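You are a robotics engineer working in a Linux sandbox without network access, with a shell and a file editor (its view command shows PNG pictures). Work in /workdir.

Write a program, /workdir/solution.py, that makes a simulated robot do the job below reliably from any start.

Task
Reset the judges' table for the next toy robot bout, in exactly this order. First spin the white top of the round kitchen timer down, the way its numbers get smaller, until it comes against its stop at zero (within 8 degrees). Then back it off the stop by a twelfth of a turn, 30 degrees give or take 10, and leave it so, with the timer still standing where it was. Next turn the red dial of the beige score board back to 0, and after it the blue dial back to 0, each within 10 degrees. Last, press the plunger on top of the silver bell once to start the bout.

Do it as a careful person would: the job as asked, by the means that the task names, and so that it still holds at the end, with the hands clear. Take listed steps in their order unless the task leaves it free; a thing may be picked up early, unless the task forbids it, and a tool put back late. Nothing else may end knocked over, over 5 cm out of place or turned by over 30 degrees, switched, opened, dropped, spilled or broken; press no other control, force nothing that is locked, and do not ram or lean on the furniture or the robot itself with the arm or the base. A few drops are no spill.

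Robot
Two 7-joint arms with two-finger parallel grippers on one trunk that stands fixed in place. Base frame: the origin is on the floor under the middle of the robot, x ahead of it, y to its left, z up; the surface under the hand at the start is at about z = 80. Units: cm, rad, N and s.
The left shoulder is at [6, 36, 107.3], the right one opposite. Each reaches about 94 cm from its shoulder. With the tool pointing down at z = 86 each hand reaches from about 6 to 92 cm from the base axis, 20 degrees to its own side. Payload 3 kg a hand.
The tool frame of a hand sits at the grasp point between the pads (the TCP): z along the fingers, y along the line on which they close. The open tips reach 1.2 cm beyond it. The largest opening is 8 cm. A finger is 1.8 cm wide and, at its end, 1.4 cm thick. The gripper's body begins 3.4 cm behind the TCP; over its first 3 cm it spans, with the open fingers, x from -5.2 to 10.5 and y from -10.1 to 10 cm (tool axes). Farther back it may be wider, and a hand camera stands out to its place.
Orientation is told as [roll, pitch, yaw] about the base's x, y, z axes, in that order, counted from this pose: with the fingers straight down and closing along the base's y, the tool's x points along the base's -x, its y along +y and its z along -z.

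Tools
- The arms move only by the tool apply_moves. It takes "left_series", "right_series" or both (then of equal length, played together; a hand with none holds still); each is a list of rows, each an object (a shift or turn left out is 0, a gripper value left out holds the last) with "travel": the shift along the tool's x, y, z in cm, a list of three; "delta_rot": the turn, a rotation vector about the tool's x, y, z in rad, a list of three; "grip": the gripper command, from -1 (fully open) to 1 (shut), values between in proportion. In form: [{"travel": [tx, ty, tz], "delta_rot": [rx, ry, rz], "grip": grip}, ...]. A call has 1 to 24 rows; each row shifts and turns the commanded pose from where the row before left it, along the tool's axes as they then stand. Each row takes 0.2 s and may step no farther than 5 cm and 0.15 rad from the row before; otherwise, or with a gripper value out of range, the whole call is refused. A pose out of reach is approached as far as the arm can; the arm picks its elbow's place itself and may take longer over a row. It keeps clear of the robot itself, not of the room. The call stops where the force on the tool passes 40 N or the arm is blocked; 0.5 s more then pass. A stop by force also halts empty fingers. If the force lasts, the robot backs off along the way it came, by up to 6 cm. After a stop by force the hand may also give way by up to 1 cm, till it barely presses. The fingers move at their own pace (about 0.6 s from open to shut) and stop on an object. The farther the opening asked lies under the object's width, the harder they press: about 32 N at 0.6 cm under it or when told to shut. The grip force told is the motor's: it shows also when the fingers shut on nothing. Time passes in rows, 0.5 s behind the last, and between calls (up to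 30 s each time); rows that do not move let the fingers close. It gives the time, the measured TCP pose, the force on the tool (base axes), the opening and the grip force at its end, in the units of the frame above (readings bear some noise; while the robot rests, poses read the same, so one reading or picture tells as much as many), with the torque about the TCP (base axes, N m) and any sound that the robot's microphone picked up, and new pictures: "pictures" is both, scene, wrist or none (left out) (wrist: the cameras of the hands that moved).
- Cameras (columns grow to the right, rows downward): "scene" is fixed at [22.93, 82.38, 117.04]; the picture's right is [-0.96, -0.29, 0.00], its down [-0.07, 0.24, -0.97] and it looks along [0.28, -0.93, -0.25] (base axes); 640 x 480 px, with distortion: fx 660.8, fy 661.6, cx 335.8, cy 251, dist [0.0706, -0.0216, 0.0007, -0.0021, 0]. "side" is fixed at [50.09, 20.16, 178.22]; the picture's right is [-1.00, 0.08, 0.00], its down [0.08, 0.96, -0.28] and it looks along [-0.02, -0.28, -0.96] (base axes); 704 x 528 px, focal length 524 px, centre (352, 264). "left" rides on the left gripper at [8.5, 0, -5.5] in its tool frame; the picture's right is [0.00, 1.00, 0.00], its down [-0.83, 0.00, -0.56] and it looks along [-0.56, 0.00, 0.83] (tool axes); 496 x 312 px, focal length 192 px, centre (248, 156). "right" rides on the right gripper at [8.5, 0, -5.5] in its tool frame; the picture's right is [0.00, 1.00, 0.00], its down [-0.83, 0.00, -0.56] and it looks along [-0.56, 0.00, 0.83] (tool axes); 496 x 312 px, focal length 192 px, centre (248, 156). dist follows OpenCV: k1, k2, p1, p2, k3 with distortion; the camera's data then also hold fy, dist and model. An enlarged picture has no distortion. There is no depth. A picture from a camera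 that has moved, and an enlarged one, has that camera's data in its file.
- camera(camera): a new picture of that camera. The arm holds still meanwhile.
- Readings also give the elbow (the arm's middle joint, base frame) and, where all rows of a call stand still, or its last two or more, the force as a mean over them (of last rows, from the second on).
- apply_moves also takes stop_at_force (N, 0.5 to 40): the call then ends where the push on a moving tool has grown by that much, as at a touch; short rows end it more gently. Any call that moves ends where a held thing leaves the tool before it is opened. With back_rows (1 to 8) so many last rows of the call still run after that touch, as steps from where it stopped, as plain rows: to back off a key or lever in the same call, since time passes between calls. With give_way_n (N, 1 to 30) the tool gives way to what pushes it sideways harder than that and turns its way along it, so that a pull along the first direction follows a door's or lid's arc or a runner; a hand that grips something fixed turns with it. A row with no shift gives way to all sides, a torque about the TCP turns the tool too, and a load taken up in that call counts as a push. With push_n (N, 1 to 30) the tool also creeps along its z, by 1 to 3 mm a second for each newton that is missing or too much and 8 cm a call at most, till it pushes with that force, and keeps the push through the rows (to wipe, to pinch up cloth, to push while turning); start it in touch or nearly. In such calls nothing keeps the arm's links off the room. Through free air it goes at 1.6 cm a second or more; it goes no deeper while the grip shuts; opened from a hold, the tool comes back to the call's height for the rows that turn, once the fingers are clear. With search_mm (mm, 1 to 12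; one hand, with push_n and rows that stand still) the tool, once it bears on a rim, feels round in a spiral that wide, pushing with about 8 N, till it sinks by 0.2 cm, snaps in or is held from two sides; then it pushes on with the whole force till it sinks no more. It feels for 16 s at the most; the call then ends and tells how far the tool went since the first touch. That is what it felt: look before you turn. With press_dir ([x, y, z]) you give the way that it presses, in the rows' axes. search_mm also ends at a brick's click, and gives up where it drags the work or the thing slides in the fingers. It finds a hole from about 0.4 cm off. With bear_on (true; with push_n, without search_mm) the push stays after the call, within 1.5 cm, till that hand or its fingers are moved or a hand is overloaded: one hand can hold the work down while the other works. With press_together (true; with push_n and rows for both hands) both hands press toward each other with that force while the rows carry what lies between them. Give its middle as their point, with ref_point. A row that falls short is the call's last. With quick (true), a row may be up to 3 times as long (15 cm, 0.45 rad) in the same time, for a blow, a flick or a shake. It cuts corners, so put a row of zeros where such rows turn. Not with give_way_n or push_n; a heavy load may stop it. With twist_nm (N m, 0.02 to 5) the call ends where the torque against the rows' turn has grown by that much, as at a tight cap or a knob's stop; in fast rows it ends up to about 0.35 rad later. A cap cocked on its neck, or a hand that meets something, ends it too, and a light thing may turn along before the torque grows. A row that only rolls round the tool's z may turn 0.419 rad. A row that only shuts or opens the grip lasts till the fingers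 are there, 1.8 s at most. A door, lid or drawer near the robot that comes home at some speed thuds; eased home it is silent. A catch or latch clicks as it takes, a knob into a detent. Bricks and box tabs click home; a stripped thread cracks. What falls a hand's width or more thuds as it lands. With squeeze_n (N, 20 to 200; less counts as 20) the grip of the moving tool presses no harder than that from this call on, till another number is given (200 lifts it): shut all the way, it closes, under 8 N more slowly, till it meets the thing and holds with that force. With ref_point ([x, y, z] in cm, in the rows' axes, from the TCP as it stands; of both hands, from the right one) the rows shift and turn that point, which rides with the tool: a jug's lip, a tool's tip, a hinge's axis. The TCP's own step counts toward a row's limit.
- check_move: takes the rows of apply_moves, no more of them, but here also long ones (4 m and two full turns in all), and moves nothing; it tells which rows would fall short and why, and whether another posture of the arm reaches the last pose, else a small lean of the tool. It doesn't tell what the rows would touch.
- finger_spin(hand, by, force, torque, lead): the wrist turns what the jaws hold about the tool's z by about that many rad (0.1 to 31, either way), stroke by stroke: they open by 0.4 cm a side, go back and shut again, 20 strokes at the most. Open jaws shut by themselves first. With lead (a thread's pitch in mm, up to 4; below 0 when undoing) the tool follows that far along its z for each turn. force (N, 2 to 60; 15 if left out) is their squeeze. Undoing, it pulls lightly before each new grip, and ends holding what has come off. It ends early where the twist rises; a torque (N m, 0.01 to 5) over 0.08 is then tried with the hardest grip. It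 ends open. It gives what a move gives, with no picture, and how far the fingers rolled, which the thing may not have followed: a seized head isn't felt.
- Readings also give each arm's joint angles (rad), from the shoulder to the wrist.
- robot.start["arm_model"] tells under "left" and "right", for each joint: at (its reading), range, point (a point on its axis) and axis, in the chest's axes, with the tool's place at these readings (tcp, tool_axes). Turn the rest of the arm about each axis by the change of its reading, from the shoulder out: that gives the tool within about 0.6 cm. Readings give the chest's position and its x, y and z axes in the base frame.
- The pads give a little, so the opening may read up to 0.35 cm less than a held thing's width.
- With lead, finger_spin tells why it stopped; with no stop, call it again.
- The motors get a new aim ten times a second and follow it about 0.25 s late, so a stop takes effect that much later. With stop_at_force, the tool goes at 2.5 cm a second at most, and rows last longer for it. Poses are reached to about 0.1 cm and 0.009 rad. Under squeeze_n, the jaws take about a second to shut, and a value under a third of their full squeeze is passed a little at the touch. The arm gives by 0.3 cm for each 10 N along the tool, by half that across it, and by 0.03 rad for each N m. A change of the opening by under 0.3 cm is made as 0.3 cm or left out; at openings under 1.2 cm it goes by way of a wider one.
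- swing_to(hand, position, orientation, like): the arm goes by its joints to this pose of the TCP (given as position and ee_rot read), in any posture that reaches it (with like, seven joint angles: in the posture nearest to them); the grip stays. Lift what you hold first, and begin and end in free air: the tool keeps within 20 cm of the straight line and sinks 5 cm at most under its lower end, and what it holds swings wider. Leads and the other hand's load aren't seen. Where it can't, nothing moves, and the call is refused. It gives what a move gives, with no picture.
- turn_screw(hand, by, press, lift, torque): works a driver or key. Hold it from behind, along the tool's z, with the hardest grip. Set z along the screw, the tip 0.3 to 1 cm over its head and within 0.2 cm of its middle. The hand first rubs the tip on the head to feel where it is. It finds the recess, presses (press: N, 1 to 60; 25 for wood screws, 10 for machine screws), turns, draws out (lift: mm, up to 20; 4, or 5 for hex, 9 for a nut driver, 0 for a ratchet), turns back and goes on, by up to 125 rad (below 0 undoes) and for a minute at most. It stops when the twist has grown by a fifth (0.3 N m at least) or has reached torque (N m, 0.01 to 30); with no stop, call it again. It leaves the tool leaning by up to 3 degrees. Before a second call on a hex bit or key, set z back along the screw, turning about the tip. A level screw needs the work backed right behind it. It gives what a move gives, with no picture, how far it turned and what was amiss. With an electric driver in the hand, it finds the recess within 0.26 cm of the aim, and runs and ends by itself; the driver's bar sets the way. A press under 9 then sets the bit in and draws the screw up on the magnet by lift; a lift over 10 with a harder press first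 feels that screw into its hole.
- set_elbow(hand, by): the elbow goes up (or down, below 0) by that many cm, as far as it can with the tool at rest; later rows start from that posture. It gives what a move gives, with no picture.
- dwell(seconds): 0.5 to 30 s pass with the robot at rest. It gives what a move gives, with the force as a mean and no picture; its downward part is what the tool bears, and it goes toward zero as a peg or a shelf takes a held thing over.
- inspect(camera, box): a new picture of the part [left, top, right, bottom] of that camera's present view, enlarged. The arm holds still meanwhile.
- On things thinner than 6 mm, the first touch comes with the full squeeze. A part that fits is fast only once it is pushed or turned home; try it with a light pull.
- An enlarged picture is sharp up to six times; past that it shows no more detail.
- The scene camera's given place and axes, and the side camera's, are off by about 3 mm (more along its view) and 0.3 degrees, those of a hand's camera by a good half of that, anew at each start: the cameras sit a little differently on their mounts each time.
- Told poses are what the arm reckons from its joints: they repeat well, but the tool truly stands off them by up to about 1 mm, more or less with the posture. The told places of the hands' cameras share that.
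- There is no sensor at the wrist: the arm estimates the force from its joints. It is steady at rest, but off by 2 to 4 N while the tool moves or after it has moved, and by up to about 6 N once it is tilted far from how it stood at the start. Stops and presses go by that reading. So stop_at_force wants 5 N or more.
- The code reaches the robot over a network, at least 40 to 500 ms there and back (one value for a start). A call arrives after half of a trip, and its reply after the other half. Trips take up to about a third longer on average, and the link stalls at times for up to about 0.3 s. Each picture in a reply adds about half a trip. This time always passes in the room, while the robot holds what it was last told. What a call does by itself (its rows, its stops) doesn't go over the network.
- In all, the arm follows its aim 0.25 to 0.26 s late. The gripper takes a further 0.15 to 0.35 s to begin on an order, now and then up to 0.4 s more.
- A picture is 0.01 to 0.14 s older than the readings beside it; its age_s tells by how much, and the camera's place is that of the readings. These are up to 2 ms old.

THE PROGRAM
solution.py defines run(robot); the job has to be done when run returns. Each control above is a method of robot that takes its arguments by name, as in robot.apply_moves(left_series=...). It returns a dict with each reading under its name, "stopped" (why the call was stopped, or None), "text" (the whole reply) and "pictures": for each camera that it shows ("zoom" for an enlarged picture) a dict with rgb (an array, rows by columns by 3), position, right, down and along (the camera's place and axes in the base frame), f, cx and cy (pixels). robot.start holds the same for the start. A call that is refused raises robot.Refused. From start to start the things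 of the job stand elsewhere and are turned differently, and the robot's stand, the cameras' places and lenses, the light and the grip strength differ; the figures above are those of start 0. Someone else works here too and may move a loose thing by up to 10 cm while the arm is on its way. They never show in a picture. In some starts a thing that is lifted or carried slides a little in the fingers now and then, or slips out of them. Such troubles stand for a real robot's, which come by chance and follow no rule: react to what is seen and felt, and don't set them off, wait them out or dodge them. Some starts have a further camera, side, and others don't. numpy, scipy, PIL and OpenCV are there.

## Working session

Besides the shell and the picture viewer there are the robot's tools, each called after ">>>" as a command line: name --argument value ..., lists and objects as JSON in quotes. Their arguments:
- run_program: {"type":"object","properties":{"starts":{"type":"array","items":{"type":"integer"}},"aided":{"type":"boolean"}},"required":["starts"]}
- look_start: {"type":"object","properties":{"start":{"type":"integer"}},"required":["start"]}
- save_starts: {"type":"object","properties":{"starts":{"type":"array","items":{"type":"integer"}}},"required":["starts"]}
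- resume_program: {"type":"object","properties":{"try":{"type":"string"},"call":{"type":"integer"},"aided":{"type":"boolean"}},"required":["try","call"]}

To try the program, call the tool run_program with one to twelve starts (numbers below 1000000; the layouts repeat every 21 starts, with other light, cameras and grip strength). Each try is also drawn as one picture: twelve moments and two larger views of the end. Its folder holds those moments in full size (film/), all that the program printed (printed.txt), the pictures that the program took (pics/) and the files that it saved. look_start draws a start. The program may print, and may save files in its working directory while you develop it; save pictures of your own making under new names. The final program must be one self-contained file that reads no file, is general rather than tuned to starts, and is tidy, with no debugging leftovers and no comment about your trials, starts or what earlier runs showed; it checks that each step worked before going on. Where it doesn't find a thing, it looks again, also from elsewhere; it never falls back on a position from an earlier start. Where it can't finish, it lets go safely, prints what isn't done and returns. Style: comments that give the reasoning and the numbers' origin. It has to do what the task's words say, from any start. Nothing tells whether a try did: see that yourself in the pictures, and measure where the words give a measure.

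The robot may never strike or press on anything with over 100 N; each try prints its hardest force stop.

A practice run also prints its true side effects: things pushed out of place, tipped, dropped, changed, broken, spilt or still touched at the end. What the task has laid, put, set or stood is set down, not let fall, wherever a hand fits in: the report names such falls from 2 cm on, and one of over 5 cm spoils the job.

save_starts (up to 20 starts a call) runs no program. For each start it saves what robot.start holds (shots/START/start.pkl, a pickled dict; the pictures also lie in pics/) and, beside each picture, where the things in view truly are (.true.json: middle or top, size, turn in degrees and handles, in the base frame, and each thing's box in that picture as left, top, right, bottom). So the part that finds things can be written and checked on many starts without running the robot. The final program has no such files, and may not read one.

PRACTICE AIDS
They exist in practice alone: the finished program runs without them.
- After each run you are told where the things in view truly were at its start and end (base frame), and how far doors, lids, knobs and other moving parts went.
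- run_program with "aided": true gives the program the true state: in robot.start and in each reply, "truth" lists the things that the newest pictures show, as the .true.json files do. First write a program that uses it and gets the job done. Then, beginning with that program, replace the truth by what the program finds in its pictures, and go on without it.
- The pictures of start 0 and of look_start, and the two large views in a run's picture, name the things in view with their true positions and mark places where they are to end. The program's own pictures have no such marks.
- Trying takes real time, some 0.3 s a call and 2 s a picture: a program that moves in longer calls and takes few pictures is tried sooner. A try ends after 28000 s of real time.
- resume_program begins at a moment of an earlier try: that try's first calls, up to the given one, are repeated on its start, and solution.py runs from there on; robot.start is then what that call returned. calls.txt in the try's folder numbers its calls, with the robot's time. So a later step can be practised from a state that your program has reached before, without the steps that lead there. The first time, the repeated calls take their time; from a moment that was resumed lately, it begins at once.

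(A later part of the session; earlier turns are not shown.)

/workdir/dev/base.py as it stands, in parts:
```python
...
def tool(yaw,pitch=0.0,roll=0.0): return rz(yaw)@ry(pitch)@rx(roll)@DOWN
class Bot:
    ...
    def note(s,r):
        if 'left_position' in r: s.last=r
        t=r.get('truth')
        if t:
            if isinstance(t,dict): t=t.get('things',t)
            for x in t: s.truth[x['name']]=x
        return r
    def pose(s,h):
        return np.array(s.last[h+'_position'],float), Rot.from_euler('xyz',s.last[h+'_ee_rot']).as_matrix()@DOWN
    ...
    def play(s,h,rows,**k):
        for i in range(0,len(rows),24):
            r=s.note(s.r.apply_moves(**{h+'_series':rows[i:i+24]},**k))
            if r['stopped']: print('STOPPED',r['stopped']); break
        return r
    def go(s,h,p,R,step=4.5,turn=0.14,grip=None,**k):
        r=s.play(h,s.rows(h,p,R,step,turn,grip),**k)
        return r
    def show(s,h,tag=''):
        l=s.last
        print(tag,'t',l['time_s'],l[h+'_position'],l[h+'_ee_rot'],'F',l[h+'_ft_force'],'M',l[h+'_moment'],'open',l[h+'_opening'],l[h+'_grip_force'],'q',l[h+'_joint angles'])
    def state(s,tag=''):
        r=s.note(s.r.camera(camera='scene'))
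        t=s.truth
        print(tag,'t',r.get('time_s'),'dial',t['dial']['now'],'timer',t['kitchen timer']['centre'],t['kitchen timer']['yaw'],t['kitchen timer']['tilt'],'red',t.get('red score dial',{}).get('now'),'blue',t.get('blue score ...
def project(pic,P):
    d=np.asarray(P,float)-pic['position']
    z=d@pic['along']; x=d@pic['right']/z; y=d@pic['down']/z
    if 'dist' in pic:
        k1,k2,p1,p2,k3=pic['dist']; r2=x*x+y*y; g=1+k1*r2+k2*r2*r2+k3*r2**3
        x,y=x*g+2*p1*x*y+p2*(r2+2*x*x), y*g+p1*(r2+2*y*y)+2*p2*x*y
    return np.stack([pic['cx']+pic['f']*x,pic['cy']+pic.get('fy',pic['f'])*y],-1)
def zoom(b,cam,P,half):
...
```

>>> run_program --starts '[1]' --aided true

```text
start 1: the program ran to its end; ended at 37 s after 47 calls; force stops 0; side effects: none; picture: runs/004_start1/film.png
truly, at the start (base frame, cm): dial middle [49.5, 8.9, 84.8], turned to 119.3 degrees (shut 0.0, open 355.0); red score dial middle [65.5, -8.2, 81.7], turned to 80.0 degrees (shut 0.0, open 200.0); blue score dial middle [65.9, -17.1, 81.7], turned to 40.0 degrees (shut 0.0, open 200.0); bell plunger middle [46.4, -6.4, 86.1], slid to -0.0 (shut 0.0, open 0.6); kitchen timer middle [49.5, 8.9, 81.7], turned 19.0 degrees; trophy cup middle [74.9, 5.2, 85.3], turned -97.0 degrees; blue armour brick middle [61.6, 37.0, 84.2], turned 13.0 degrees; bout bell middle [46.4, -6.4, 82.6], turned -87.0 degrees; white flipper toy robot rear wheels middle [61.9, 37.1, 81.1], turned to -0.0 degrees (shut 0.0, open 360.0); white flipper toy robot middle [65.5, 38.0, 81.9], turned 13.0 degrees; grey scoop of the white robot middle [67.2, 38.4, 82.4], turned to -0.0 degrees (shut 0.0, open 70.0); white flipper toy robot front wheels middle [66.2, 38.1, 81.1], turned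 to -0.0 degrees (shut 0.0, open 360.0)
truly, at the end (base frame, cm): dial middle [49.6, 8.7, 84.8], turned to 62.1 degrees (shut 0.0, open 355.0); red score dial middle [65.5, -8.2, 81.7], turned to 80.0 degrees (shut 0.0, open 200.0); blue score dial middle [65.9, -17.1, 81.7], turned to 40.0 degrees (shut 0.0, open 200.0); bell plunger middle [46.4, -6.4, 86.1], slid to -0.0 (shut 0.0, open 0.6); kitchen timer middle [49.6, 8.7, 81.7], turned 65.0 degrees; bout bell middle [46.4, -6.4, 82.6], turned -87.0 degrees; trophy cup middle [74.9, 5.2, 85.3], turned -97.0 degrees; blue armour brick middle [61.6, 37.0, 84.2], turned 13.0 degrees; white flipper toy robot rear wheels middle [61.9, 37.1, 81.1], turned to -0.0 degrees (shut 0.0, open 360.0); white flipper toy robot middle [65.5, 38.0, 81.9], turned 13.0 degrees; white flipper toy robot front wheels middle [66.2, 38.1, 81.1], turned to -0.0 degrees (shut 0.0, open 360.0); grey scoop of the white robot middle [67.2, 38.4, 82.4], turned to -0.0 degrees (shut 0.0, open 70.0); index card middle [80.2, -11.5, 80.0], turned -84.0 degrees; marker pen middle [87.6, -0.6, 80.9], turned -5.0 degrees
truly, parts that move: dial turns from 0 (shut) to 355 (open) degrees: 119.3 at the start, 28 to 119.3 on the way, 62.1 at the end; red score dial turns from 0 (shut) to 200 (open) degrees: 80 at the start, 80 to 80 on the way, 80 at the end; blue score dial turns from 0 (shut) to 200 (open) degrees: 40 at the start, 40 to 40 on the way, 40 at the end; bell plunger slides from 0 (shut) to 6 (open) mm: -0 at the start, -0 to -0 on the way, -0 at the end; white flipper toy robot rear wheels turns from 0 (shut) to 360 (open) degrees: -0 at the start, -0 to -0 on the way, -0 at the end; grey scoop of the white robot turns from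 0 (shut) to 70 (open) degrees: -0 at the start, -0 to -0 on the way, -0 at the end; white flipper toy robot front wheels turns from 0 (shut) to 360 (open) degrees: -0 at the start, -0 to -0 on the way, -0 at the end
 blue 40.0
pushed t 26.5 [49.67, 8.83, 84.84] [-0.004, -0.003, 0.654] F [-1.6, 1.9, 12.7] M [0.12, 0.06, -0.16] open 6.15 17.0 q [0.733, 0.293, -0.168, 2.351, 0.094, 0.499, 1.145]
 t None dial 46.7 timer [49.6, 8.7, 81.7] 64.0 0 red 80.0 blue 40.0
pushed t 28.0 [49.67, 8.81, 84.84] [-0.002, -0.002, 0.834] F [0.1, 2.0, 8.9] M [0.17, -0.04, 0.03] open 6.15 17.8 q [0.763, 0.295, -0.195, 2.351, 0.115, 0.501, 1.309]
 t None dial 37.4 timer [49.6, 8.7, 81.7] 65.0 0 red 80.0 blue 40.0
pushed t 29.5 [49.67, 8.84, 84.82] [-0.005, -0.002, 1.012] F [-1.4, 3.9, 12.3] M [-0.01, 0.0, 0.0] open 6.15 17.2 q [0.794, 0.297, -0.225, 2.353, 0.133, 0.497, 1.475]
 t None dial 28.0 timer [49.6, 8.7, 81.7] 66.0 0 red 80.0 blue 40.0
time_s: 29.5
left_position: [49.67, 8.84, 84.82]
left_ee_rot: [-0.005, -0.002, 1.012]
left_ft_force: [-1.4, 3.9, 12.3]
left_still pressing with: 12
left_moment: [-0.01, 0.0, 0.0]
left_opening: 6.15
left_grip_force: 17.2
left_joint angles: [0.794, 0.297, -0.225, 2.353, 0.133, 0.497, 1.475]
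left_elbow: [19.21, 25.2, 135.2]
right_position: [49.16, -29.61, 114.68]
right_ee_rot: [-0.002, -0.002, 0.002]
right_ft_force: [0.4, -0.3, -0.7]
right_moment: [-0.03, 0.04, 0.12]
right_opening: 8.01
right_grip_force: 0.0
right_joint angles: [0.052, -0.386, 0.084, 2.278, 0.031, 1.248, 0.117]
right_elbow: [1.69, -35.51, 139.69]
left joints allow a turn about the tool's z of: [5.934, -1.222]
chest position: [-0.0, 0.01, 107.31]
chest axes: [[1.0, 0.0, 0.0002], [0.0, 1.0, 0.0], [-0.0002, 0.0, 1.0]]
back t 30.9 [49.69, 8.81, 84.82] [-0.007, -0.002, 0.815] F [-1.6, 1.6, 12.5] M [0.06, -0.05, 0.26] open 6.15 17.7 q [0.756, 0.295, -0.187, 2.353, 0.115, 0.494, 1.29]
 t None dial 39.1 timer [49.6, 8.7, 81.7] 65.0 0 red 80.0 blue 40.0
back t 32.4 [49.69, 8.8, 84.8] [-0.009, 0.0, 0.6] F [0.4, -1.9, 10.2] M [0.12, 0.03, 0.11] open 6.15 17.7 q [0.712, 0.293, -0.147, 2.353, 0.096, 0.492, 1.086]
 t None dial 50.8 timer [49.6, 8.7, 81.7] 65.0 0 red 80.0 blue 40.0
back t 34.1 [49.68, 8.79, 84.75] [-0.007, -0.005, 0.389] F [0.1, -0.3, 13.4] M [0.06, 0.01, 0.0] open 6.15 18.2 q [0.675, 0.293, -0.112, 2.354, 0.068, 0.489, 0.897]
 t None dial 62.5 timer [49.6, 8.7, 81.7] 65.0 0 red 80.0 blue 40.0
open t 35.3 [49.58, 8.87, 84.09] [-0.004, 0.003, 0.39] F [0.2, -0.6, -0.8] M [0.11, -0.07, 0.14] open 7.95 0.0 q [0.67, 0.307, -0.106, 2.353, 0.077, 0.483, 0.89]
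 t None dial 62.2 timer [49.6, 8.7, 81.7] 65.0 0 red 80.0 blue 40.0
 t None dial 62.1 timer [49.6, 8.7, 81.7] 65.0 0 red 80.0 blue 40.0
```

```bash
cd /workdir; grep -E "^(start|above|down|shut|free|push|back|open| t )" runs/004_start1/printed.txt | cut -c1-170
```

```text
start t None dial 119.3 timer [49.5, 8.9, 81.7] 19.0 0 red 80.0 blue 40.0
above t None dial 118.9 timer [49.5, 8.9, 81.7] 19.0 0 red 80.0 blue 40.0
down t 5.7 [49.59, 8.85, 85.04] [0.002, 0.002, -1.402] F [0.3, -0.2, -0.2] M [0.07, -0.07, 0.01] open 8.01 0.1 q [0.4, 0.286, 0.15, 2.353, -0.093, 0.506, -0.778]
shut t 7.9 [49.53, 8.89, 85.04] [0.002, 0.002, -1.402] F [0.6, 0.0, -0.4] M [-0.02, -0.06, 0.0] open 6.15 17.4 q [0.4, 0.284, 0.15, 2.354, -0.091, 0.506, -0.778]
shut t None dial 118.6 timer [49.5, 9.0, 81.7] 19.0 0 red 80.0 blue 40.0
free t 9.6 [49.54, 8.89, 85.04] [0.002, 0.0, -1.203] F [0.2, -0.3, -0.9] M [-0.08, -0.05, 0.16] open 6.15 17.4 q [0.431, 0.284, 0.12, 2.356, -0.073, 0.504, -0.592]
 t None dial 116.9 timer [49.5, 9.0, 81.7] 29.0 0 red 80.0 blue 40.0
free t 10.9 [49.55, 8.9, 85.04] [0.002, 0.0, -1.006] F [-1.2, 1.7, 0.5] M [-0.04, -0.17, -0.06] open 6.15 17.7 q [0.461, 0.283, 0.091, 2.356, -0.056, 0.504, -0.407]
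 t None dial 115.0 timer [49.5, 9.0, 81.7] 38.0 0 red 80.0 blue 40.0
free t 12.2 [49.56, 8.9, 85.04] [0.002, 0.0, -0.801] F [0.6, 0.4, -1.1] M [-0.14, -0.04, 0.12] open 6.15 17.3 q [0.492, 0.283, 0.061, 2.356, -0.038, 0.504, -0.216]
 t None dial 113.3 timer [49.5, 8.9, 81.7] 48.0 0 red 80.0 blue 40.0
free t 13.4 [49.56, 8.91, 85.04] [0.002, 0.0, -0.602] F [0.3, -0.6, 0.4] M [-0.08, -0.14, 0.15] open 6.15 17.4 q [0.524, 0.281, 0.031, 2.356, -0.023, 0.503, -0.028]
 t None dial 111.4 timer [49.5, 8.9, 81.7] 58.0 0 red 80.0 blue 40.0
push t 15.9 [49.61, 8.88, 85.01] [0.002, -0.003, -0.602] F [-2.9, 1.8, 10.9] M [0.08, -0.19, 0.26] open 6.15 17.6 q [0.522, 0.283, 0.033, 2.356, -0.021, 0.499, -0.03]
 t None dial 111.3 timer [49.5, 8.9, 81.7] 58.0 0 red 80.0 blue 40.0
pushed t 17.4 [49.64, 8.87, 84.99] [0.002, -0.007, -0.426] F [-1.7, 2.8, 12.8] M [-0.04, 0.11, -0.07] open 6.15 17.3 q [0.552, 0.283, 0.003, 2.358, -0.007, 0.494, 0.136]
 t None dial 101.9 timer [49.5, 8.9, 81.7] 58.0 0 red 80.0 blue 40.0
pushed t 18.9 [49.63, 8.84, 84.95] [0.0, -0.009, -0.246] F [-1.1, 2.0, 12.7] M [-0.03, 0.06, 0.02] open 6.15 17.8 q [0.583, 0.284, -0.024, 2.356, 0.009, 0.494, 0.305]
 t None dial 93.3 timer [49.5, 8.9, 81.7] 60.0 0 red 80.0 blue 40.0
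pushed t 20.5 [49.67, 8.82, 84.92] [0.0, -0.007, -0.066] F [-2.1, 1.5, 13.2] M [0.26, -0.03, -0.02] open 6.15 17.3 q [0.613, 0.288, -0.052, 2.353, 0.024, 0.496, 0.473]
 t None dial 84.7 timer [49.6, 8.8, 81.7] 61.0 0 red 80.0 blue 40.0
pushed t 22.0 [49.66, 8.84, 84.91] [0.0, -0.005, 0.119] F [0.7, 2.0, 11.8] M [-0.12, -0.09, -0.06] open 6.15 17.4 q [0.642, 0.288, -0.082, 2.353, 0.044, 0.499, 0.644]
 t None dial 74.8 timer [49.6, 8.8, 81.7] 62.0 0 red 80.0 blue 40.0
pushed t 23.4 [49.68, 8.84, 84.88] [-0.002, -0.005, 0.293] F [3.3, 0.5, 9.4] M [0.28, 0.18, -0.05] open 6.15 17.6 q [0.672, 0.29, -0.11, 2.353, 0.059, 0.497, 0.808]
 t None dial 65.7 timer [49.6, 8.8, 81.7] 63.0 0 red 80.0 blue 40.0
pushed t 25.0 [49.68, 8.84, 84.86] [-0.002, -0.003, 0.476] F [-2.5, 2.2, 12.3] M [0.03, -0.14, -0.02] open 6.15 16.8 q [0.703, 0.291, -0.138, 2.351, 0.079, 0.499, 0.977]
 t None dial 56.3 timer [49.6, 8.8, 81.7] 64.0 0 red 80.0 blue 40.0
pushed t 26.5 [49.67, 8.83, 84.84] [-0.004, -0.003, 0.654] F [-1.6, 1.9, 12.7] M [0.12, 0.06, -0.16] open 6.15 17.0 q [0.733, 0.293, -0.168, 2.351, 0.094, 0.499, 1.145]
 t None dial 46.7 timer [49.6, 8.7, 81.7] 64.0 0 red 80.0 blue 40.0
pushed t 28.0 [49.67, 8.81, 84.84] [-0.002, -0.002, 0.834] F [0.1, 2.0, 8.9] M [0.17, -0.04, 0.03] open 6.15 17.8 q [0.763, 0.295, -0.195, 2.351, 0.115, 0.501, 1.309]
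 t None dial 37.4 timer [49.6, 8.7, 81.7] 65.0 0 red 80.0 blue 40.0
pushed t 29.5 [49.67, 8.84, 84.82] [-0.005, -0.002, 1.012] F [-1.4, 3.9, 12.3] M [-0.01, 0.0, 0.0] open 6.15 17.2 q [0.794, 0.297, -0.225, 2.353, 0.133, 0.497, 1.475]
 t None dial 28.0 timer [49.6, 8.7, 81.7] 66.0 0 red 80.0 blue 40.0
back t 30.9 [49.69, 8.81, 84.82] [-0.007, -0.002, 0.815] F [-1.6, 1.6, 12.5] M [0.06, -0.05, 0.26] open 6.15 17.7 q [0.756, 0.295, -0.187, 2.353, 0.115, 0.494, 1.29]
 t None dial 39.1 timer [49.6, 8.7, 81.7] 65.0 0 red 80.0 blue 40.0
back t 32.4 [49.69, 8.8, 84.8] [-0.009, 0.0, 0.6] F [0.4, -1.9, 10.2] M [0.12, 0.03, 0.11] open 6.15 17.7 q [0.712, 0.293, -0.147, 2.353, 0.096, 0.492, 1.086]
 t None dial 50.8 timer [49.6, 8.7, 81.7] 65.0 0 red 80.0 blue 40.0
back t 34.1 [49.68, 8.79, 84.75] [-0.007, -0.005, 0.389] F [0.1, -0.3, 13.4] M [0.06, 0.01, 0.0] open 6.15 18.2 q [0.675, 0.293, -0.112, 2.354, 0.068, 0.489, 0.897]
 t None dial 62.5 timer [49.6, 8.7, 81.7] 65.0 0 red 80.0 blue 40.0
open t 35.3 [49.58, 8.87, 84.09] [-0.004, 0.003, 0.39] F [0.2, -0.6, -0.8] M [0.11, -0.07, 0.14] open 7.95 0.0 q [0.67, 0.307, -0.106, 2.353, 0.077, 0.483, 0.89]
 t None dial 62.2 timer [49.6, 8.7, 81.7] 65.0 0 red 80.0 blue 40.0
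 t None dial 62.1 timer [49.6, 8.7, 81.7] 65.0 0 red 80.0 blue 40.0
```

View /workdir/runs/004_start1/film.png

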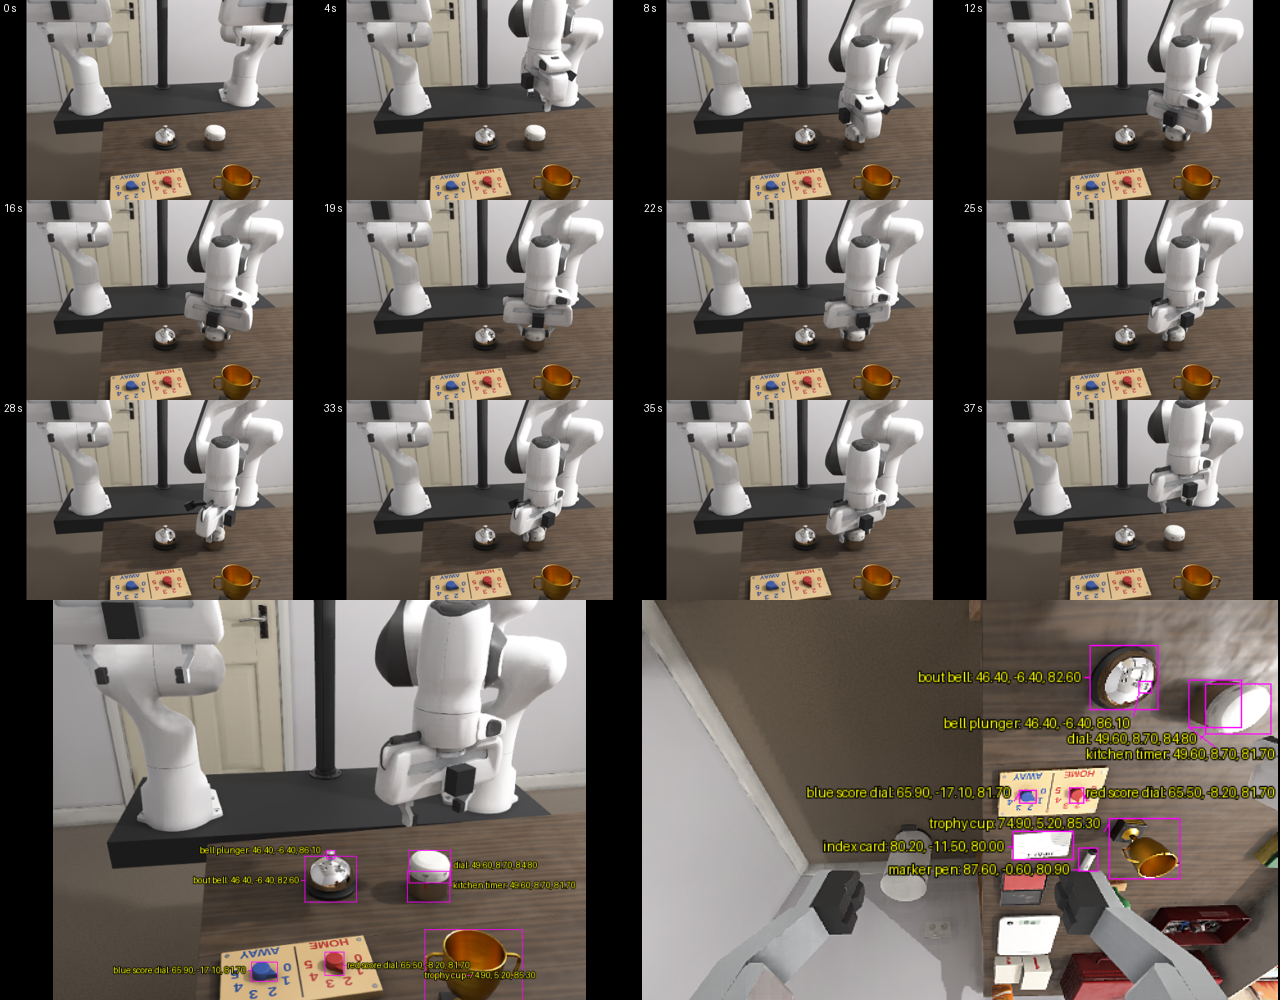

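```bash
cd /workdir; cat dev/base.py > solution.py; cat >> solution.py <<'E'
def run(robot):
    b=Bot(robot)
    b.state('start')
    S={}
    T=np.array(b.truth['dial']['pivot']); red=np.array(b.truth['red score dial']['pivot']); blue=np.array(b.truth['blue score dial']['pivot']); bell=np.array(b.truth['bell plunger']['centre'])
    C=np.array(b.truth['trophy cup']['centre'])
    cam=robot.start['pictures']['scene']['position']
    S['trophy']=zoom(b,'scene',C,70); S['timer']=zoom(b,'scene',T,40); S['bell']=zoom(b,'scene',bell-[0,0,2],45); S['red']=zoom(b,'scene',red,40)
    P=np.array([55,-15,cam[2]+3.0])
    d=cam-P; az=math.atan2(d[1],d[0]); print(az)
    for k,yaw in enumerate([az,az-math.pi/2]):
        b.go('right',P,tool(yaw)); b.show('right')
        S['hand%d'%k]=zoom(b,'scene',P+[0,0,5],110); S['pose%d'%k]=b.pose('right')
        S['fing%d'%k]=zoom(b,'scene',P+[0,0,1],45)
    b.play('right',[{'grip':1}])
    for k,yaw in enumerate([az-math.pi/2,az]):
        b.go('right',P,tool(yaw)); b.show('right')
        S['shut%d'%k]=zoom(b,'scene',P+[0,0,1],40); S['spose%d'%k]=b.pose('right')
    S['truth']=b.truth
    pickle.dump(S,open('geo.pkl','wb'))
E
```

```text
(no output)
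```

>>> run_program --starts '[8]' --aided true

```text
start 8: the program ran to its end; ended at 13 s after 26 calls; force stops 0; side effects: none; picture: runs/005_start8/film.png
truly, at the start (base frame, cm): dial middle [40.5, 34.4, 84.8], turned to 119.3 degrees (shut 0.0, open 355.0); red score dial middle [69.0, -4.2, 81.7], turned to 80.0 degrees (shut 0.0, open 200.0); blue score dial middle [69.8, -13.2, 81.7], turned to 40.0 degrees (shut 0.0, open 200.0); bell plunger middle [49.8, -3.2, 86.1], slid to -0.0 (shut 0.0, open 0.6); kitchen timer middle [40.5, 34.4, 81.7], turned 130.0 degrees; blue armour brick middle [63.1, 40.8, 84.2], turned 16.0 degrees; trophy cup middle [70.3, 8.8, 85.3], turned -94.0 degrees; bout bell middle [49.8, -3.2, 82.6], turned -84.0 degrees; white flipper toy robot rear wheels middle [63.5, 40.9, 81.1], turned to -0.0 degrees (shut 0.0, open 360.0); white flipper toy robot middle [67.0, 41.9, 81.9], turned 16.0 degrees; grey scoop of the white robot middle [68.7, 42.3, 82.4], turned to -0.0 degrees (shut 0.0, open 70.0); index card middle [83.8, -6.9, 80.0], turned -81.0 degrees
truly, at the end (base frame, cm): dial middle [40.5, 34.4, 84.8], turned to 118.0 degrees (shut 0.0, open 355.0); red score dial middle [69.0, -4.2, 81.7], turned to 80.0 degrees (shut 0.0, open 200.0); blue score dial middle [69.8, -13.2, 81.7], turned to 40.0 degrees (shut 0.0, open 200.0); bell plunger middle [49.8, -3.2, 86.1], slid to -0.0 (shut 0.0, open 0.6); kitchen timer middle [40.5, 34.4, 81.7], turned 130.0 degrees; blue armour brick middle [63.1, 40.8, 84.2], turned 16.0 degrees; trophy cup middle [70.3, 8.8, 85.3], turned -94.0 degrees; bout bell middle [49.8, -3.2, 82.6], turned -84.0 degrees; white flipper toy robot rear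 wheels middle [63.5, 40.9, 81.1], turned to -0.0 degrees (shut 0.0, open 360.0); white flipper toy robot middle [67.0, 41.9, 81.9], turned 16.0 degrees; grey scoop of the white robot middle [68.7, 42.3, 82.4], turned to -0.0 degrees (shut 0.0, open 70.0); white flipper toy robot front wheels middle [67.7, 42.1, 81.1], turned to -0.0 degrees (shut 0.0, open 360.0)
truly, parts that move: dial turns from 0 (shut) to 355 (open) degrees: 119.3 at the start, 118 to 119.3 on the way, 118 at the end; red score dial turns from 0 (shut) to 200 (open) degrees: 80 at the start, 80 to 80 on the way, 80 at the end; blue score dial turns from 0 (shut) to 200 (open) degrees: 40 at the start, 40 to 40 on the way, 40 at the end; bell plunger slides from 0 (shut) to 6 (open) mm: -0 at the start, -0 to -0 on the way, -0 at the end; white flipper toy robot rear wheels turns from 0 (shut) to 360 (open) degrees: -0 at the start, -0 to -0 on the way, -0 at the end; grey scoop of the white robot turns from 0 (shut) to 70 (open) degrees: -0 at the start, -0 to -0 on the way, -0 at the end; white flipper toy robot front wheels turns from 0 (shut) to 360 (open) degrees: -0 at the start, -0 to -0 on the way, -0 at the end
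4]), 'along': array([-0.9628,  0.033 , -0.268 ]), 'f': 4023.0, 'cx': 621.2, 'cy': -896.6, 'age_s': 0.09, 'rgb': (480, 640, 3)}
0.18902173414258439
 t 2.7 [54.99, -15.01, 118.75] [-0.002, -0.003, 0.187] F [-1.2, 0.1, 0.5] M [0.02, -0.14, -0.07] open 8.01 0.1 q [0.225, -0.098, 0.173, 1.881, 0.014, 1.354, 0.208]
zoom scene [62, 0, 282, 89] {'position': array([125.62,  -1.49, 115.79]), 'right': array([0.0343, 0.9994, 0.    ]), 'down': array([ 0.2679, -0.0092, -0.9634]), 'along': array([-0.9628,  0.033 , -0.268 ]), 'f': 1954.3, 'cx': 797.3, 'cy': 740.9, 'age_s': 0.091, 'rgb': (480, 640, 3)}
zoom scene [130, 0, 220, 68] {'position': array([125.62,  -1.49, 115.79]), 'right': array([0.0343, 0.9994, 0.    ]), 'down': array([ 0.2679, -0.0092, -0.9634]), 'along': array([-0.9628,  0.033 , -0.268 ]), 'f': 4705.9, 'cx': 1451.8, 'cy': 1768.2, 'age_s': 0.088, 'rgb': (480, 640, 3)}
 t 6.3 [55.02, -15.06, 118.77] [-0.007, 0.004, -1.38] F [-2.5, 1.5, -1.6] M [-0.16, -0.33, -0.13] open 8.01 0.0 q [0.161, -0.093, 0.229, 1.873, 0.028, 1.367, 1.765]
zoom scene [62, 0, 282, 89] {'position': array([125.62,  -1.49, 115.79]), 'right': array([0.0343, 0.9994, 0.    ]), 'down': array([ 0.2679, -0.0092, -0.9634]), 'along': array([-0.9628,  0.033 , -0.268 ]), 'f': 1954.3, 'cx': 797.3, 'cy': 740.9, 'age_s': 0.103, 'rgb': (480, 640, 3)}
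zoom scene [130, 0, 220, 68] {'position': array([125.62,  -1.49, 115.79]), 'right': array([0.0343, 0.9994, 0.    ]), 'down': array([ 0.2679, -0.0092, -0.9634]), 'along': array([-0.9628,  0.033 , -0.268 ]), 'f': 4705.9, 'cx': 1451.8, 'cy': 1768.2, 'age_s': 0.09, 'rgb': (480, 640, 3)}
 t 9.4 [55.01, -14.95, 118.79] [0.002, 0.002, -1.384] F [-3.5, 0.6, -0.6] M [-0.03, -0.43, -0.08] open 0.0 17.9 q [0.162, -0.098, 0.23, 1.88, 0.024, 1.356, 1.772]
zoom scene [135, 0, 215, 63] {'position': array([125.62,  -1.49, 115.79]), 'right': array([0.0343, 0.9994, 0.    ]), 'down': array([ 0.2679, -0.0092, -0.9634]), 'along': array([-0.9628,  0.033 , -0.268 ]), 'f': 5090.7, 'cx': 1544.1, 'cy': 1912.1, 'age_s': 0.1, 'rgb': (480, 640, 3)}
 t 12.8 [54.99, -15.0, 118.81] [0.0, 0.0, 0.199] F [-2.2, -0.4, 0.7] M [-0.09, -0.26, -0.01] open 0.0 18.2 q [0.222, -0.096, 0.176, 1.878, 0.017, 1.358, 0.192]
zoom scene [135, 0, 215, 63] {'position': array([125.62,  -1.49, 115.79]), 'right': array([0.0343, 0.9994, 0.    ]), 'down': array([ 0.2679, -0.0092, -0.9634]), 'along': array([-0.9628,  0.033 , -0.268 ]), 'f': 5090.7, 'cx': 1544.1, 'cy': 1912.1, 'age_s': 0.091, 'rgb': (480, 640, 3)}
```

```bash
cd /workdir; sed -i 's/P=np.array(\[55,-15,cam\[2\]+3.0\])/P=np.array([55,-15,103.0])/; s/tool(yaw))/tool(yaw,pitch=0.0) if 0 else Rot.from_rotvec(np.array([math.sin(az),-math.cos(az),0])*0.13).as_matrix()@tool(yaw))/' solution.py; grep -n "P=np\|b.go" solution.py
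```

```text
71:    P=np.array([55,-15,103.0])
74:        b.go('right',P,tool(yaw,pitch=0.0) if 0 else Rot.from_rotvec(np.array([math.sin(az),-math.cos(az),0])*0.13).as_matrix()@tool(yaw)); b.show('right')
79:        b.go('right',P,tool(yaw,pitch=0.0) if 0 else Rot.from_rotvec(np.array([math.sin(az),-math.cos(az),0])*0.13).as_matrix()@tool(yaw)); b.show('right')
```

>>> run_program --starts '[8]' --aided true

```text
start 8: the program ran to its end; ended at 14 s after 26 calls; force stops 0; side effects: none; picture: runs/006_start8/film.png
truly, at the start (base frame, cm): dial middle [40.5, 34.4, 84.8], turned to 119.3 degrees (shut 0.0, open 355.0); red score dial middle [69.0, -4.2, 81.7], turned to 80.0 degrees (shut 0.0, open 200.0); blue score dial middle [69.8, -13.2, 81.7], turned to 40.0 degrees (shut 0.0, open 200.0); bell plunger middle [49.8, -3.2, 86.1], slid to -0.0 (shut 0.0, open 0.6); kitchen timer middle [40.5, 34.4, 81.7], turned 130.0 degrees; blue armour brick middle [63.1, 40.8, 84.2], turned 16.0 degrees; trophy cup middle [70.3, 8.8, 85.3], turned -94.0 degrees; bout bell middle [49.8, -3.2, 82.6], turned -84.0 degrees; white flipper toy robot rear wheels middle [63.5, 40.9, 81.1], turned to -0.0 degrees (shut 0.0, open 360.0); white flipper toy robot middle [67.0, 41.9, 81.9], turned 16.0 degrees; grey scoop of the white robot middle [68.7, 42.3, 82.4], turned to -0.0 degrees (shut 0.0, open 70.0); index card middle [83.8, -6.9, 80.0], turned -81.0 degrees
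truly, at the end (base frame, cm): dial middle [40.5, 34.4, 84.8], turned to 117.9 degrees (shut 0.0, open 355.0); red score dial middle [69.0, -4.2, 81.7], turned to 80.0 degrees (shut 0.0, open 200.0); blue score dial middle [69.8, -13.2, 81.7], turned to 40.0 degrees (shut 0.0, open 200.0); bell plunger middle [49.8, -3.2, 86.1], slid to -0.0 (shut 0.0, open 0.6); bout bell middle [49.8, -3.2, 82.6], turned -84.0 degrees; kitchen timer middle [40.5, 34.4, 81.7], turned 130.0 degrees; trophy cup middle [70.3, 8.8, 85.3], turned -94.0 degrees; blue armour brick middle [63.1, 40.8, 84.2], turned 16.0 degrees; white flipper toy robot rear wheels middle [63.5, 40.9, 81.1], turned to -0.0 degrees (shut 0.0, open 360.0); index card middle [83.8, -6.9, 80.0], turned -81.0 degrees; white flipper toy robot middle [67.0, 41.9, 81.9], turned 16.0 degrees; grey scoop of the white robot middle [68.7, 42.3, 82.4], turned to -0.0 degrees (shut 0.0, open 70.0); white flipper toy robot front wheels middle [67.7, 42.1, 81.1], turned to -0.0 degrees (shut 0.0, open 360.0)
truly, parts that move: dial turns from 0 (shut) to 355 (open) degrees: 119.3 at the start, 117.9 to 119.3 on the way, 117.9 at the end; red score dial turns from 0 (shut) to 200 (open) degrees: 80 at the start, 80 to 80 on the way, 80 at the end; blue score dial turns from 0 (shut) to 200 (open) degrees: 40 at the start, 40 to 40 on the way, 40 at the end; bell plunger slides from 0 (shut) to 6 (open) mm: -0 at the start, -0 to -0 on the way, -0 at the end; white flipper toy robot rear wheels turns from 0 (shut) to 360 (open) degrees: -0 at the start, -0 to -0 on the way, -0 at the end; grey scoop of the white robot turns from 0 (shut) to 70 (open) degrees: -0 at the start, -0 to -0 on the way, -0 at the end; white flipper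 toy robot front wheels turns from 0 (shut) to 360 (open) degrees: -0 at the start, -0 to -0 on the way, -0 at the end
[-0.9628,  0.033 , -0.268 ]), 'f': 4023.0, 'cx': 621.2, 'cy': -896.6, 'age_s': 0.1, 'rgb': (480, 640, 3)}
0.18902173414258439
 t 2.9 [55.0, -15.04, 103.01] [-0.002, -0.131, 0.183] F [-0.6, 1.4, -1.1] M [-0.06, -0.16, -0.18] open 8.01 0.1 q [0.23, -0.056, 0.18, 2.281, -0.031, 0.789, 0.248]
zoom scene [73, 33, 293, 253] {'position': array([125.62,  -1.49, 115.79]), 'right': array([0.0343, 0.9994, 0.    ]), 'down': array([ 0.2679, -0.0092, -0.9634]), 'along': array([-0.9628,  0.033 , -0.268 ]), 'f': 1451.1, 'cx': 651.9, 'cy': 475.5, 'age_s': 0.088, 'rgb': (480, 640, 3)}
zoom scene [141, 136, 231, 226] {'position': array([125.62,  -1.49, 115.79]), 'right': array([0.0343, 0.9994, 0.    ]), 'down': array([ 0.2679, -0.0092, -0.9634]), 'along': array([-0.9628,  0.033 , -0.268 ]), 'f': 3536.0, 'cx': 1117.4, 'cy': 613.1, 'age_s': 0.108, 'rgb': (480, 640, 3)}
 t 6.5 [55.04, -15.05, 103.0] [0.131, 0.004, -1.38] F [-1.8, 1.3, 0.3] M [-0.17, -0.19, -0.12] open 8.01 0.0 q [0.182, -0.058, 0.227, 2.283, -0.017, 0.785, 1.801]
zoom scene [73, 33, 293, 253] {'position': array([125.62,  -1.49, 115.79]), 'right': array([0.0343, 0.9994, 0.    ]), 'down': array([ 0.2679, -0.0092, -0.9634]), 'along': array([-0.9628,  0.033 , -0.268 ]), 'f': 1451.1, 'cx': 651.9, 'cy': 475.5, 'age_s': 0.11, 'rgb': (480, 640, 3)}
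zoom scene [141, 136, 231, 226] {'position': array([125.62,  -1.49, 115.79]), 'right': array([0.0343, 0.9994, 0.    ]), 'down': array([ 0.2679, -0.0092, -0.9634]), 'along': array([-0.9628,  0.033 , -0.268 ]), 'f': 3536.0, 'cx': 1117.4, 'cy': 613.1, 'age_s': 0.117, 'rgb': (480, 640, 3)}
 t 9.7 [55.02, -15.04, 103.01] [0.129, -0.007, -1.384] F [-2.5, 1.3, 0.5] M [-0.22, -0.31, -0.13] open 0.0 18.1 q [0.182, -0.056, 0.229, 2.279, -0.031, 0.791, 1.815]
zoom scene [146, 141, 226, 221] {'position': array([125.62,  -1.49, 115.79]), 'right': array([0.0343, 0.9994, 0.    ]), 'down': array([ 0.2679, -0.0092, -0.9634]), 'along': array([-0.9628,  0.033 , -0.268 ]), 'f': 3976.6, 'cx': 1216.9, 'cy': 659.3, 'age_s': 0.117, 'rgb': (480, 640, 3)}
 t 13.1 [54.98, -14.96, 103.01] [0.007, -0.129, 0.194] F [-2.6, 0.0, 0.1] M [-0.05, -0.24, -0.01] open 0.0 18.0 q [0.227, -0.056, 0.182, 2.283, -0.016, 0.785, 0.227]
zoom scene [146, 141, 226, 221] {'position': array([125.62,  -1.49, 115.79]), 'right': array([0.0343, 0.9994, 0.    ]), 'down': array([ 0.2679, -0.0092, -0.9634]), 'along': array([-0.9628,  0.033 , -0.268 ]), 'f': 3976.6, 'cx': 1216.9, 'cy': 659.3, 'age_s': 0.106, 'rgb': (480, 640, 3)}
```

```bash
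cd /workdir; cat > dev/grid.py <<'E'
import sys; sys.path.insert(0,'dev')
from base import *
S=pickle.load(open('runs/006_start8/geo.pkl','rb'))
def rect(pic,O,U,V,ur,vr,px):
    us=np.arange(ur[0],ur[1],1/px); vs=np.arange(vr[0],vr[1],1/px)
    P=O+us[None,:,None]*U+vs[:,None,None]*V
    m=project(pic,P).astype(np.float32)-0.5
    im=cv2.remap(np.ascontiguousarray(pic['rgb'][...,::-1]),m[...,0],m[...,1],cv2.INTER_CUBIC)
    ov=im.copy()
    for u in range(int(math.ceil(ur[0])),int(ur[1])+1):
        x=int((u-ur[0])*px); cv2.line(ov,(x,0),(x,9999),(0,255,0) if u else (0,0,255),1); cv2.putText(im,str(u),(x+1,10),0,0.35,(255,0,0),1);cv2.putText(ov,str(u),(x+1,10),0,0.35,(255,0,0),1)
    for v in range(int(math.ceil(vr[0])),int(vr[1])+1):
        y=int((v-vr[0])*px); cv2.line(ov,(0,y),(9999,y),(0,255,0) if v else (0,0,255),1); cv2.putText(im,str(v),(1,y),0,0.35,(255,0,0),1);cv2.putText(ov,str(v),(1,y),0,0.35,(255,0,0),1)
    return cv2.addWeighted(im,0.65,ov,0.35,0)
p,R=S['pose0']; a=rect(S['hand0'],p,R[:,1],R[:,2],(-12,12),(-16,3),30)
p,R=S['pose1']; b=rect(S['hand1'],p,R[:,0],R[:,2],(-12,12),(-16,3),30)
p,R=S['pose0']; c=rect(S['fing0'],p,R[:,1],R[:,2],(-7,7),(-4.5,2),51.45)
p,R=S['spose0']; d=rect(S['shut0'],p,R[:,0],R[:,2],(-3.5,3.5),(-4.5,2),51.45)
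p,R=S['spose1']; e=rect(S['shut1'],p,R[:,1],R[:,2],(-3.5,3.5),(-4.5,2),51.45)
bot=np.hstack([c,d,e])[:,:1440]
cv2.imwrite('dev/t.png',np.vstack([np.hstack([a,b]),bot]))
t=S['truth']; cam=S['trophy']['position']
ims=[]
for k,n,ur,vr,px in [('trophy','trophy cup',(-6.5,6.5),(-12,1),40),('timer','dial',(-4,4),(-7.1,0.9),65),('bell','bell plunger',(-5,5),(-8,2),52)]:
    O=np.array(t[n]['centre']); O[2]=80; d=O-cam; d[2]=0; d/=np.linalg.norm(d)
    ims.append(rect(S[k],O,np.array([d[1],-d[0],0]),np.array([0,0,-1.]),ur,vr,px)[:520,:520])
cv2.imwrite('dev/t2.png',np.hstack(ims))
E
python3 dev/grid.py
```

```text
(no output)
```

View /workdir/dev/t.png

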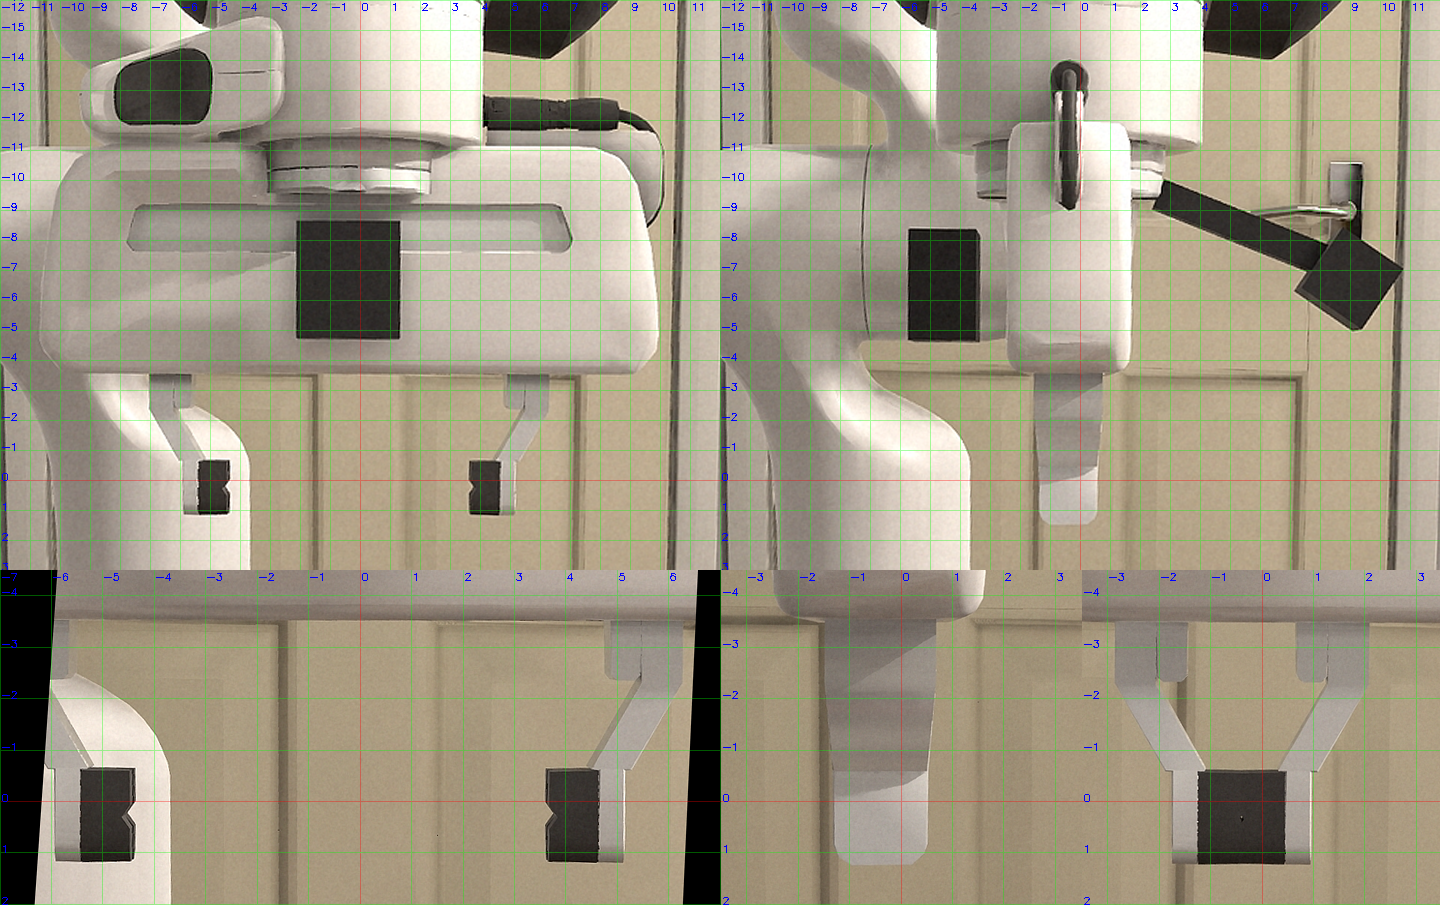

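View /workdir/dev/t2.png

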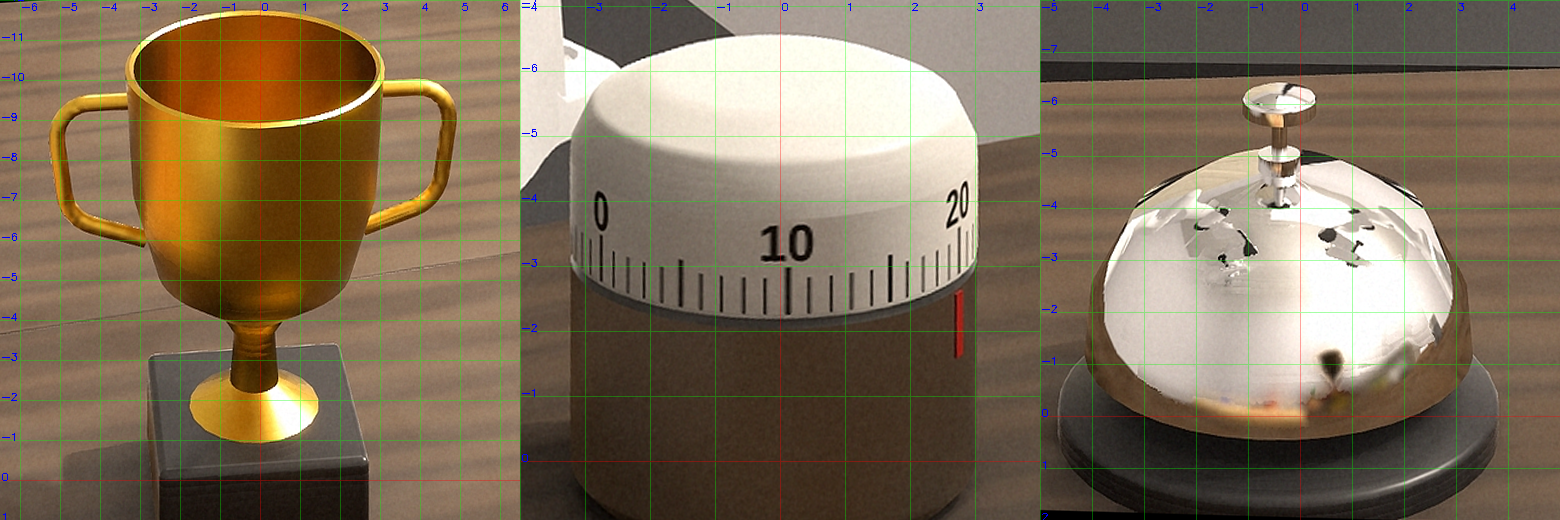

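```bash
cd /workdir; cat dev/base.py > solution.py; cat >> solution.py <<'E'
def snd(r): return [l for l in r['text'].split('\n') if not l.startswith(('left_','right_','chest','time_s'))]+[k for k in r if not k.startswith(('left_','right_','chest','time_s'))]
def run(robot):
    b=Bot(robot); S={}
    b.state('start')
    T=np.array(b.truth['dial']['pivot'])
    h='left'
    b.go(h,[T[0],T[1],96],tool(-1.4))
    b.state('above')
    T=np.array(b.truth['dial']['pivot'])
    b.go(h,[T[0],T[1],92],tool(-1.4))
    b.go(h,[T[0],T[1],85.05],tool(-1.4),step=2)
    r=b.play(h,[{'grip':1}],squeeze_n=45); b.show(h,'shut')
    r=b.play(h,[{}]*8,push_n=22,bear_on=True); b.show(h,'push'); b.state()
    r=b.play(h,[{'delta_rot':[0,0,-0.12]}]*14,push_n=22,bear_on=True,twist_nm=0.25); b.show(h,'turn'); b.state(); print(snd(r))
    r=b.play(h,[{'delta_rot':[0,0,-0.04]}]*16,push_n=22,bear_on=True,twist_nm=0.25); b.show(h,'turn'); b.state(); print(snd(r))
    S['stop']=zoom(b,h,[T[0],T[1],84],90)
    r=b.play(h,[{'delta_rot':[0,0,0.105]}]*6,push_n=22,bear_on=True); b.show(h,'back'); b.state(); print(snd(r))
    r=b.play(h,[{'travel':[0,0,-0.6]}]); b.show(h,'unload'); b.state()
    r=b.play(h,[{'grip':-1}]); b.show(h,'open'); b.state()
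    p,R=b.pose(h)
    b.go(h,p+[0,0,12],R); b.go(h,[45,35,105],tool(0)); b.state()
    h='right'
    red=np.array(b.truth['red score dial']['pivot']); blue=np.array(b.truth['blue score dial']['pivot']); bell=np.array(b.truth['bell plunger']['centre'])
    up=math.atan2(*(red-blue)[1::-1])-math.pi/2
    # top and side views of the knobs
    for k,(pitch,yaw,dist) in enumerate([(0.597,0,14),(-0.55,0,16),(-0.55,1.0,16)]):
        R=tool(yaw,pitch); cam=blue-dist*(R@np.array([-0.563,0,0.827]))
        b.go(h,cam-R@np.array([8.5,0,-5.5])+[0,0,6],R)
        b.go(h,cam-R@np.array([8.5,0,-5.5]),R); b.show(h,'view')
        S['knob%d'%k]=zoom(b,h,blue,35); S['board%d'%k]=zoom(b,h,blue,80)
    S['truth']=dict(b.truth); pickle.dump(S,open('geo.pkl','wb'))
    for P,ang in [(red,80),(blue,40)]:
        yaw=up+math.radians(100-ang)
        b.go(h,P+[0,0,10],tool(yaw),grip=0.0)
        b.go(h,P+[0,0,1.2+0.35],tool(yaw),step=2); b.show(h,'down')
        r=b.play(h,[{'grip':1}],squeeze_n=20); b.show(h,'shut'); b.state()
        for i in range(ang//20):
            r=b.play(h,[{'delta_rot':[0,0,-0.116]}]*3); b.show(h,'turn'); b.state(); print(snd(r))
        r=b.play(h,[{'delta_rot':[0,0,-0.04]}]*5,twist_nm=0.15); b.show(h,'over'); b.state(); print(snd(r))
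        r=b.play(h,[{'grip':0}]); b.show(h,'open'); b.state()
        p,R=b.pose(h); b.go(h,p+[0,0,10],R)
    b.go(h,bell+[0,0,8],tool(0),grip=1)
    b.go(h,bell+[0,0,2.0],tool(0),step=2); b.show(h,'over bell')
    for i in range(12):
        r=b.play(h,[{'travel':[0,0,0.12]},{},{},{}]); print(r['right_position'],r.get('right_mean force'),snd(r)[:-4]); b.note(robot.camera(camera='scene')); print(b.truth['bell plunger']['now'])
    p,R=b.pose(h); r=b.go(h,p+[0,0,10],R); print(snd(r))
E
```

```text
(no output)
```

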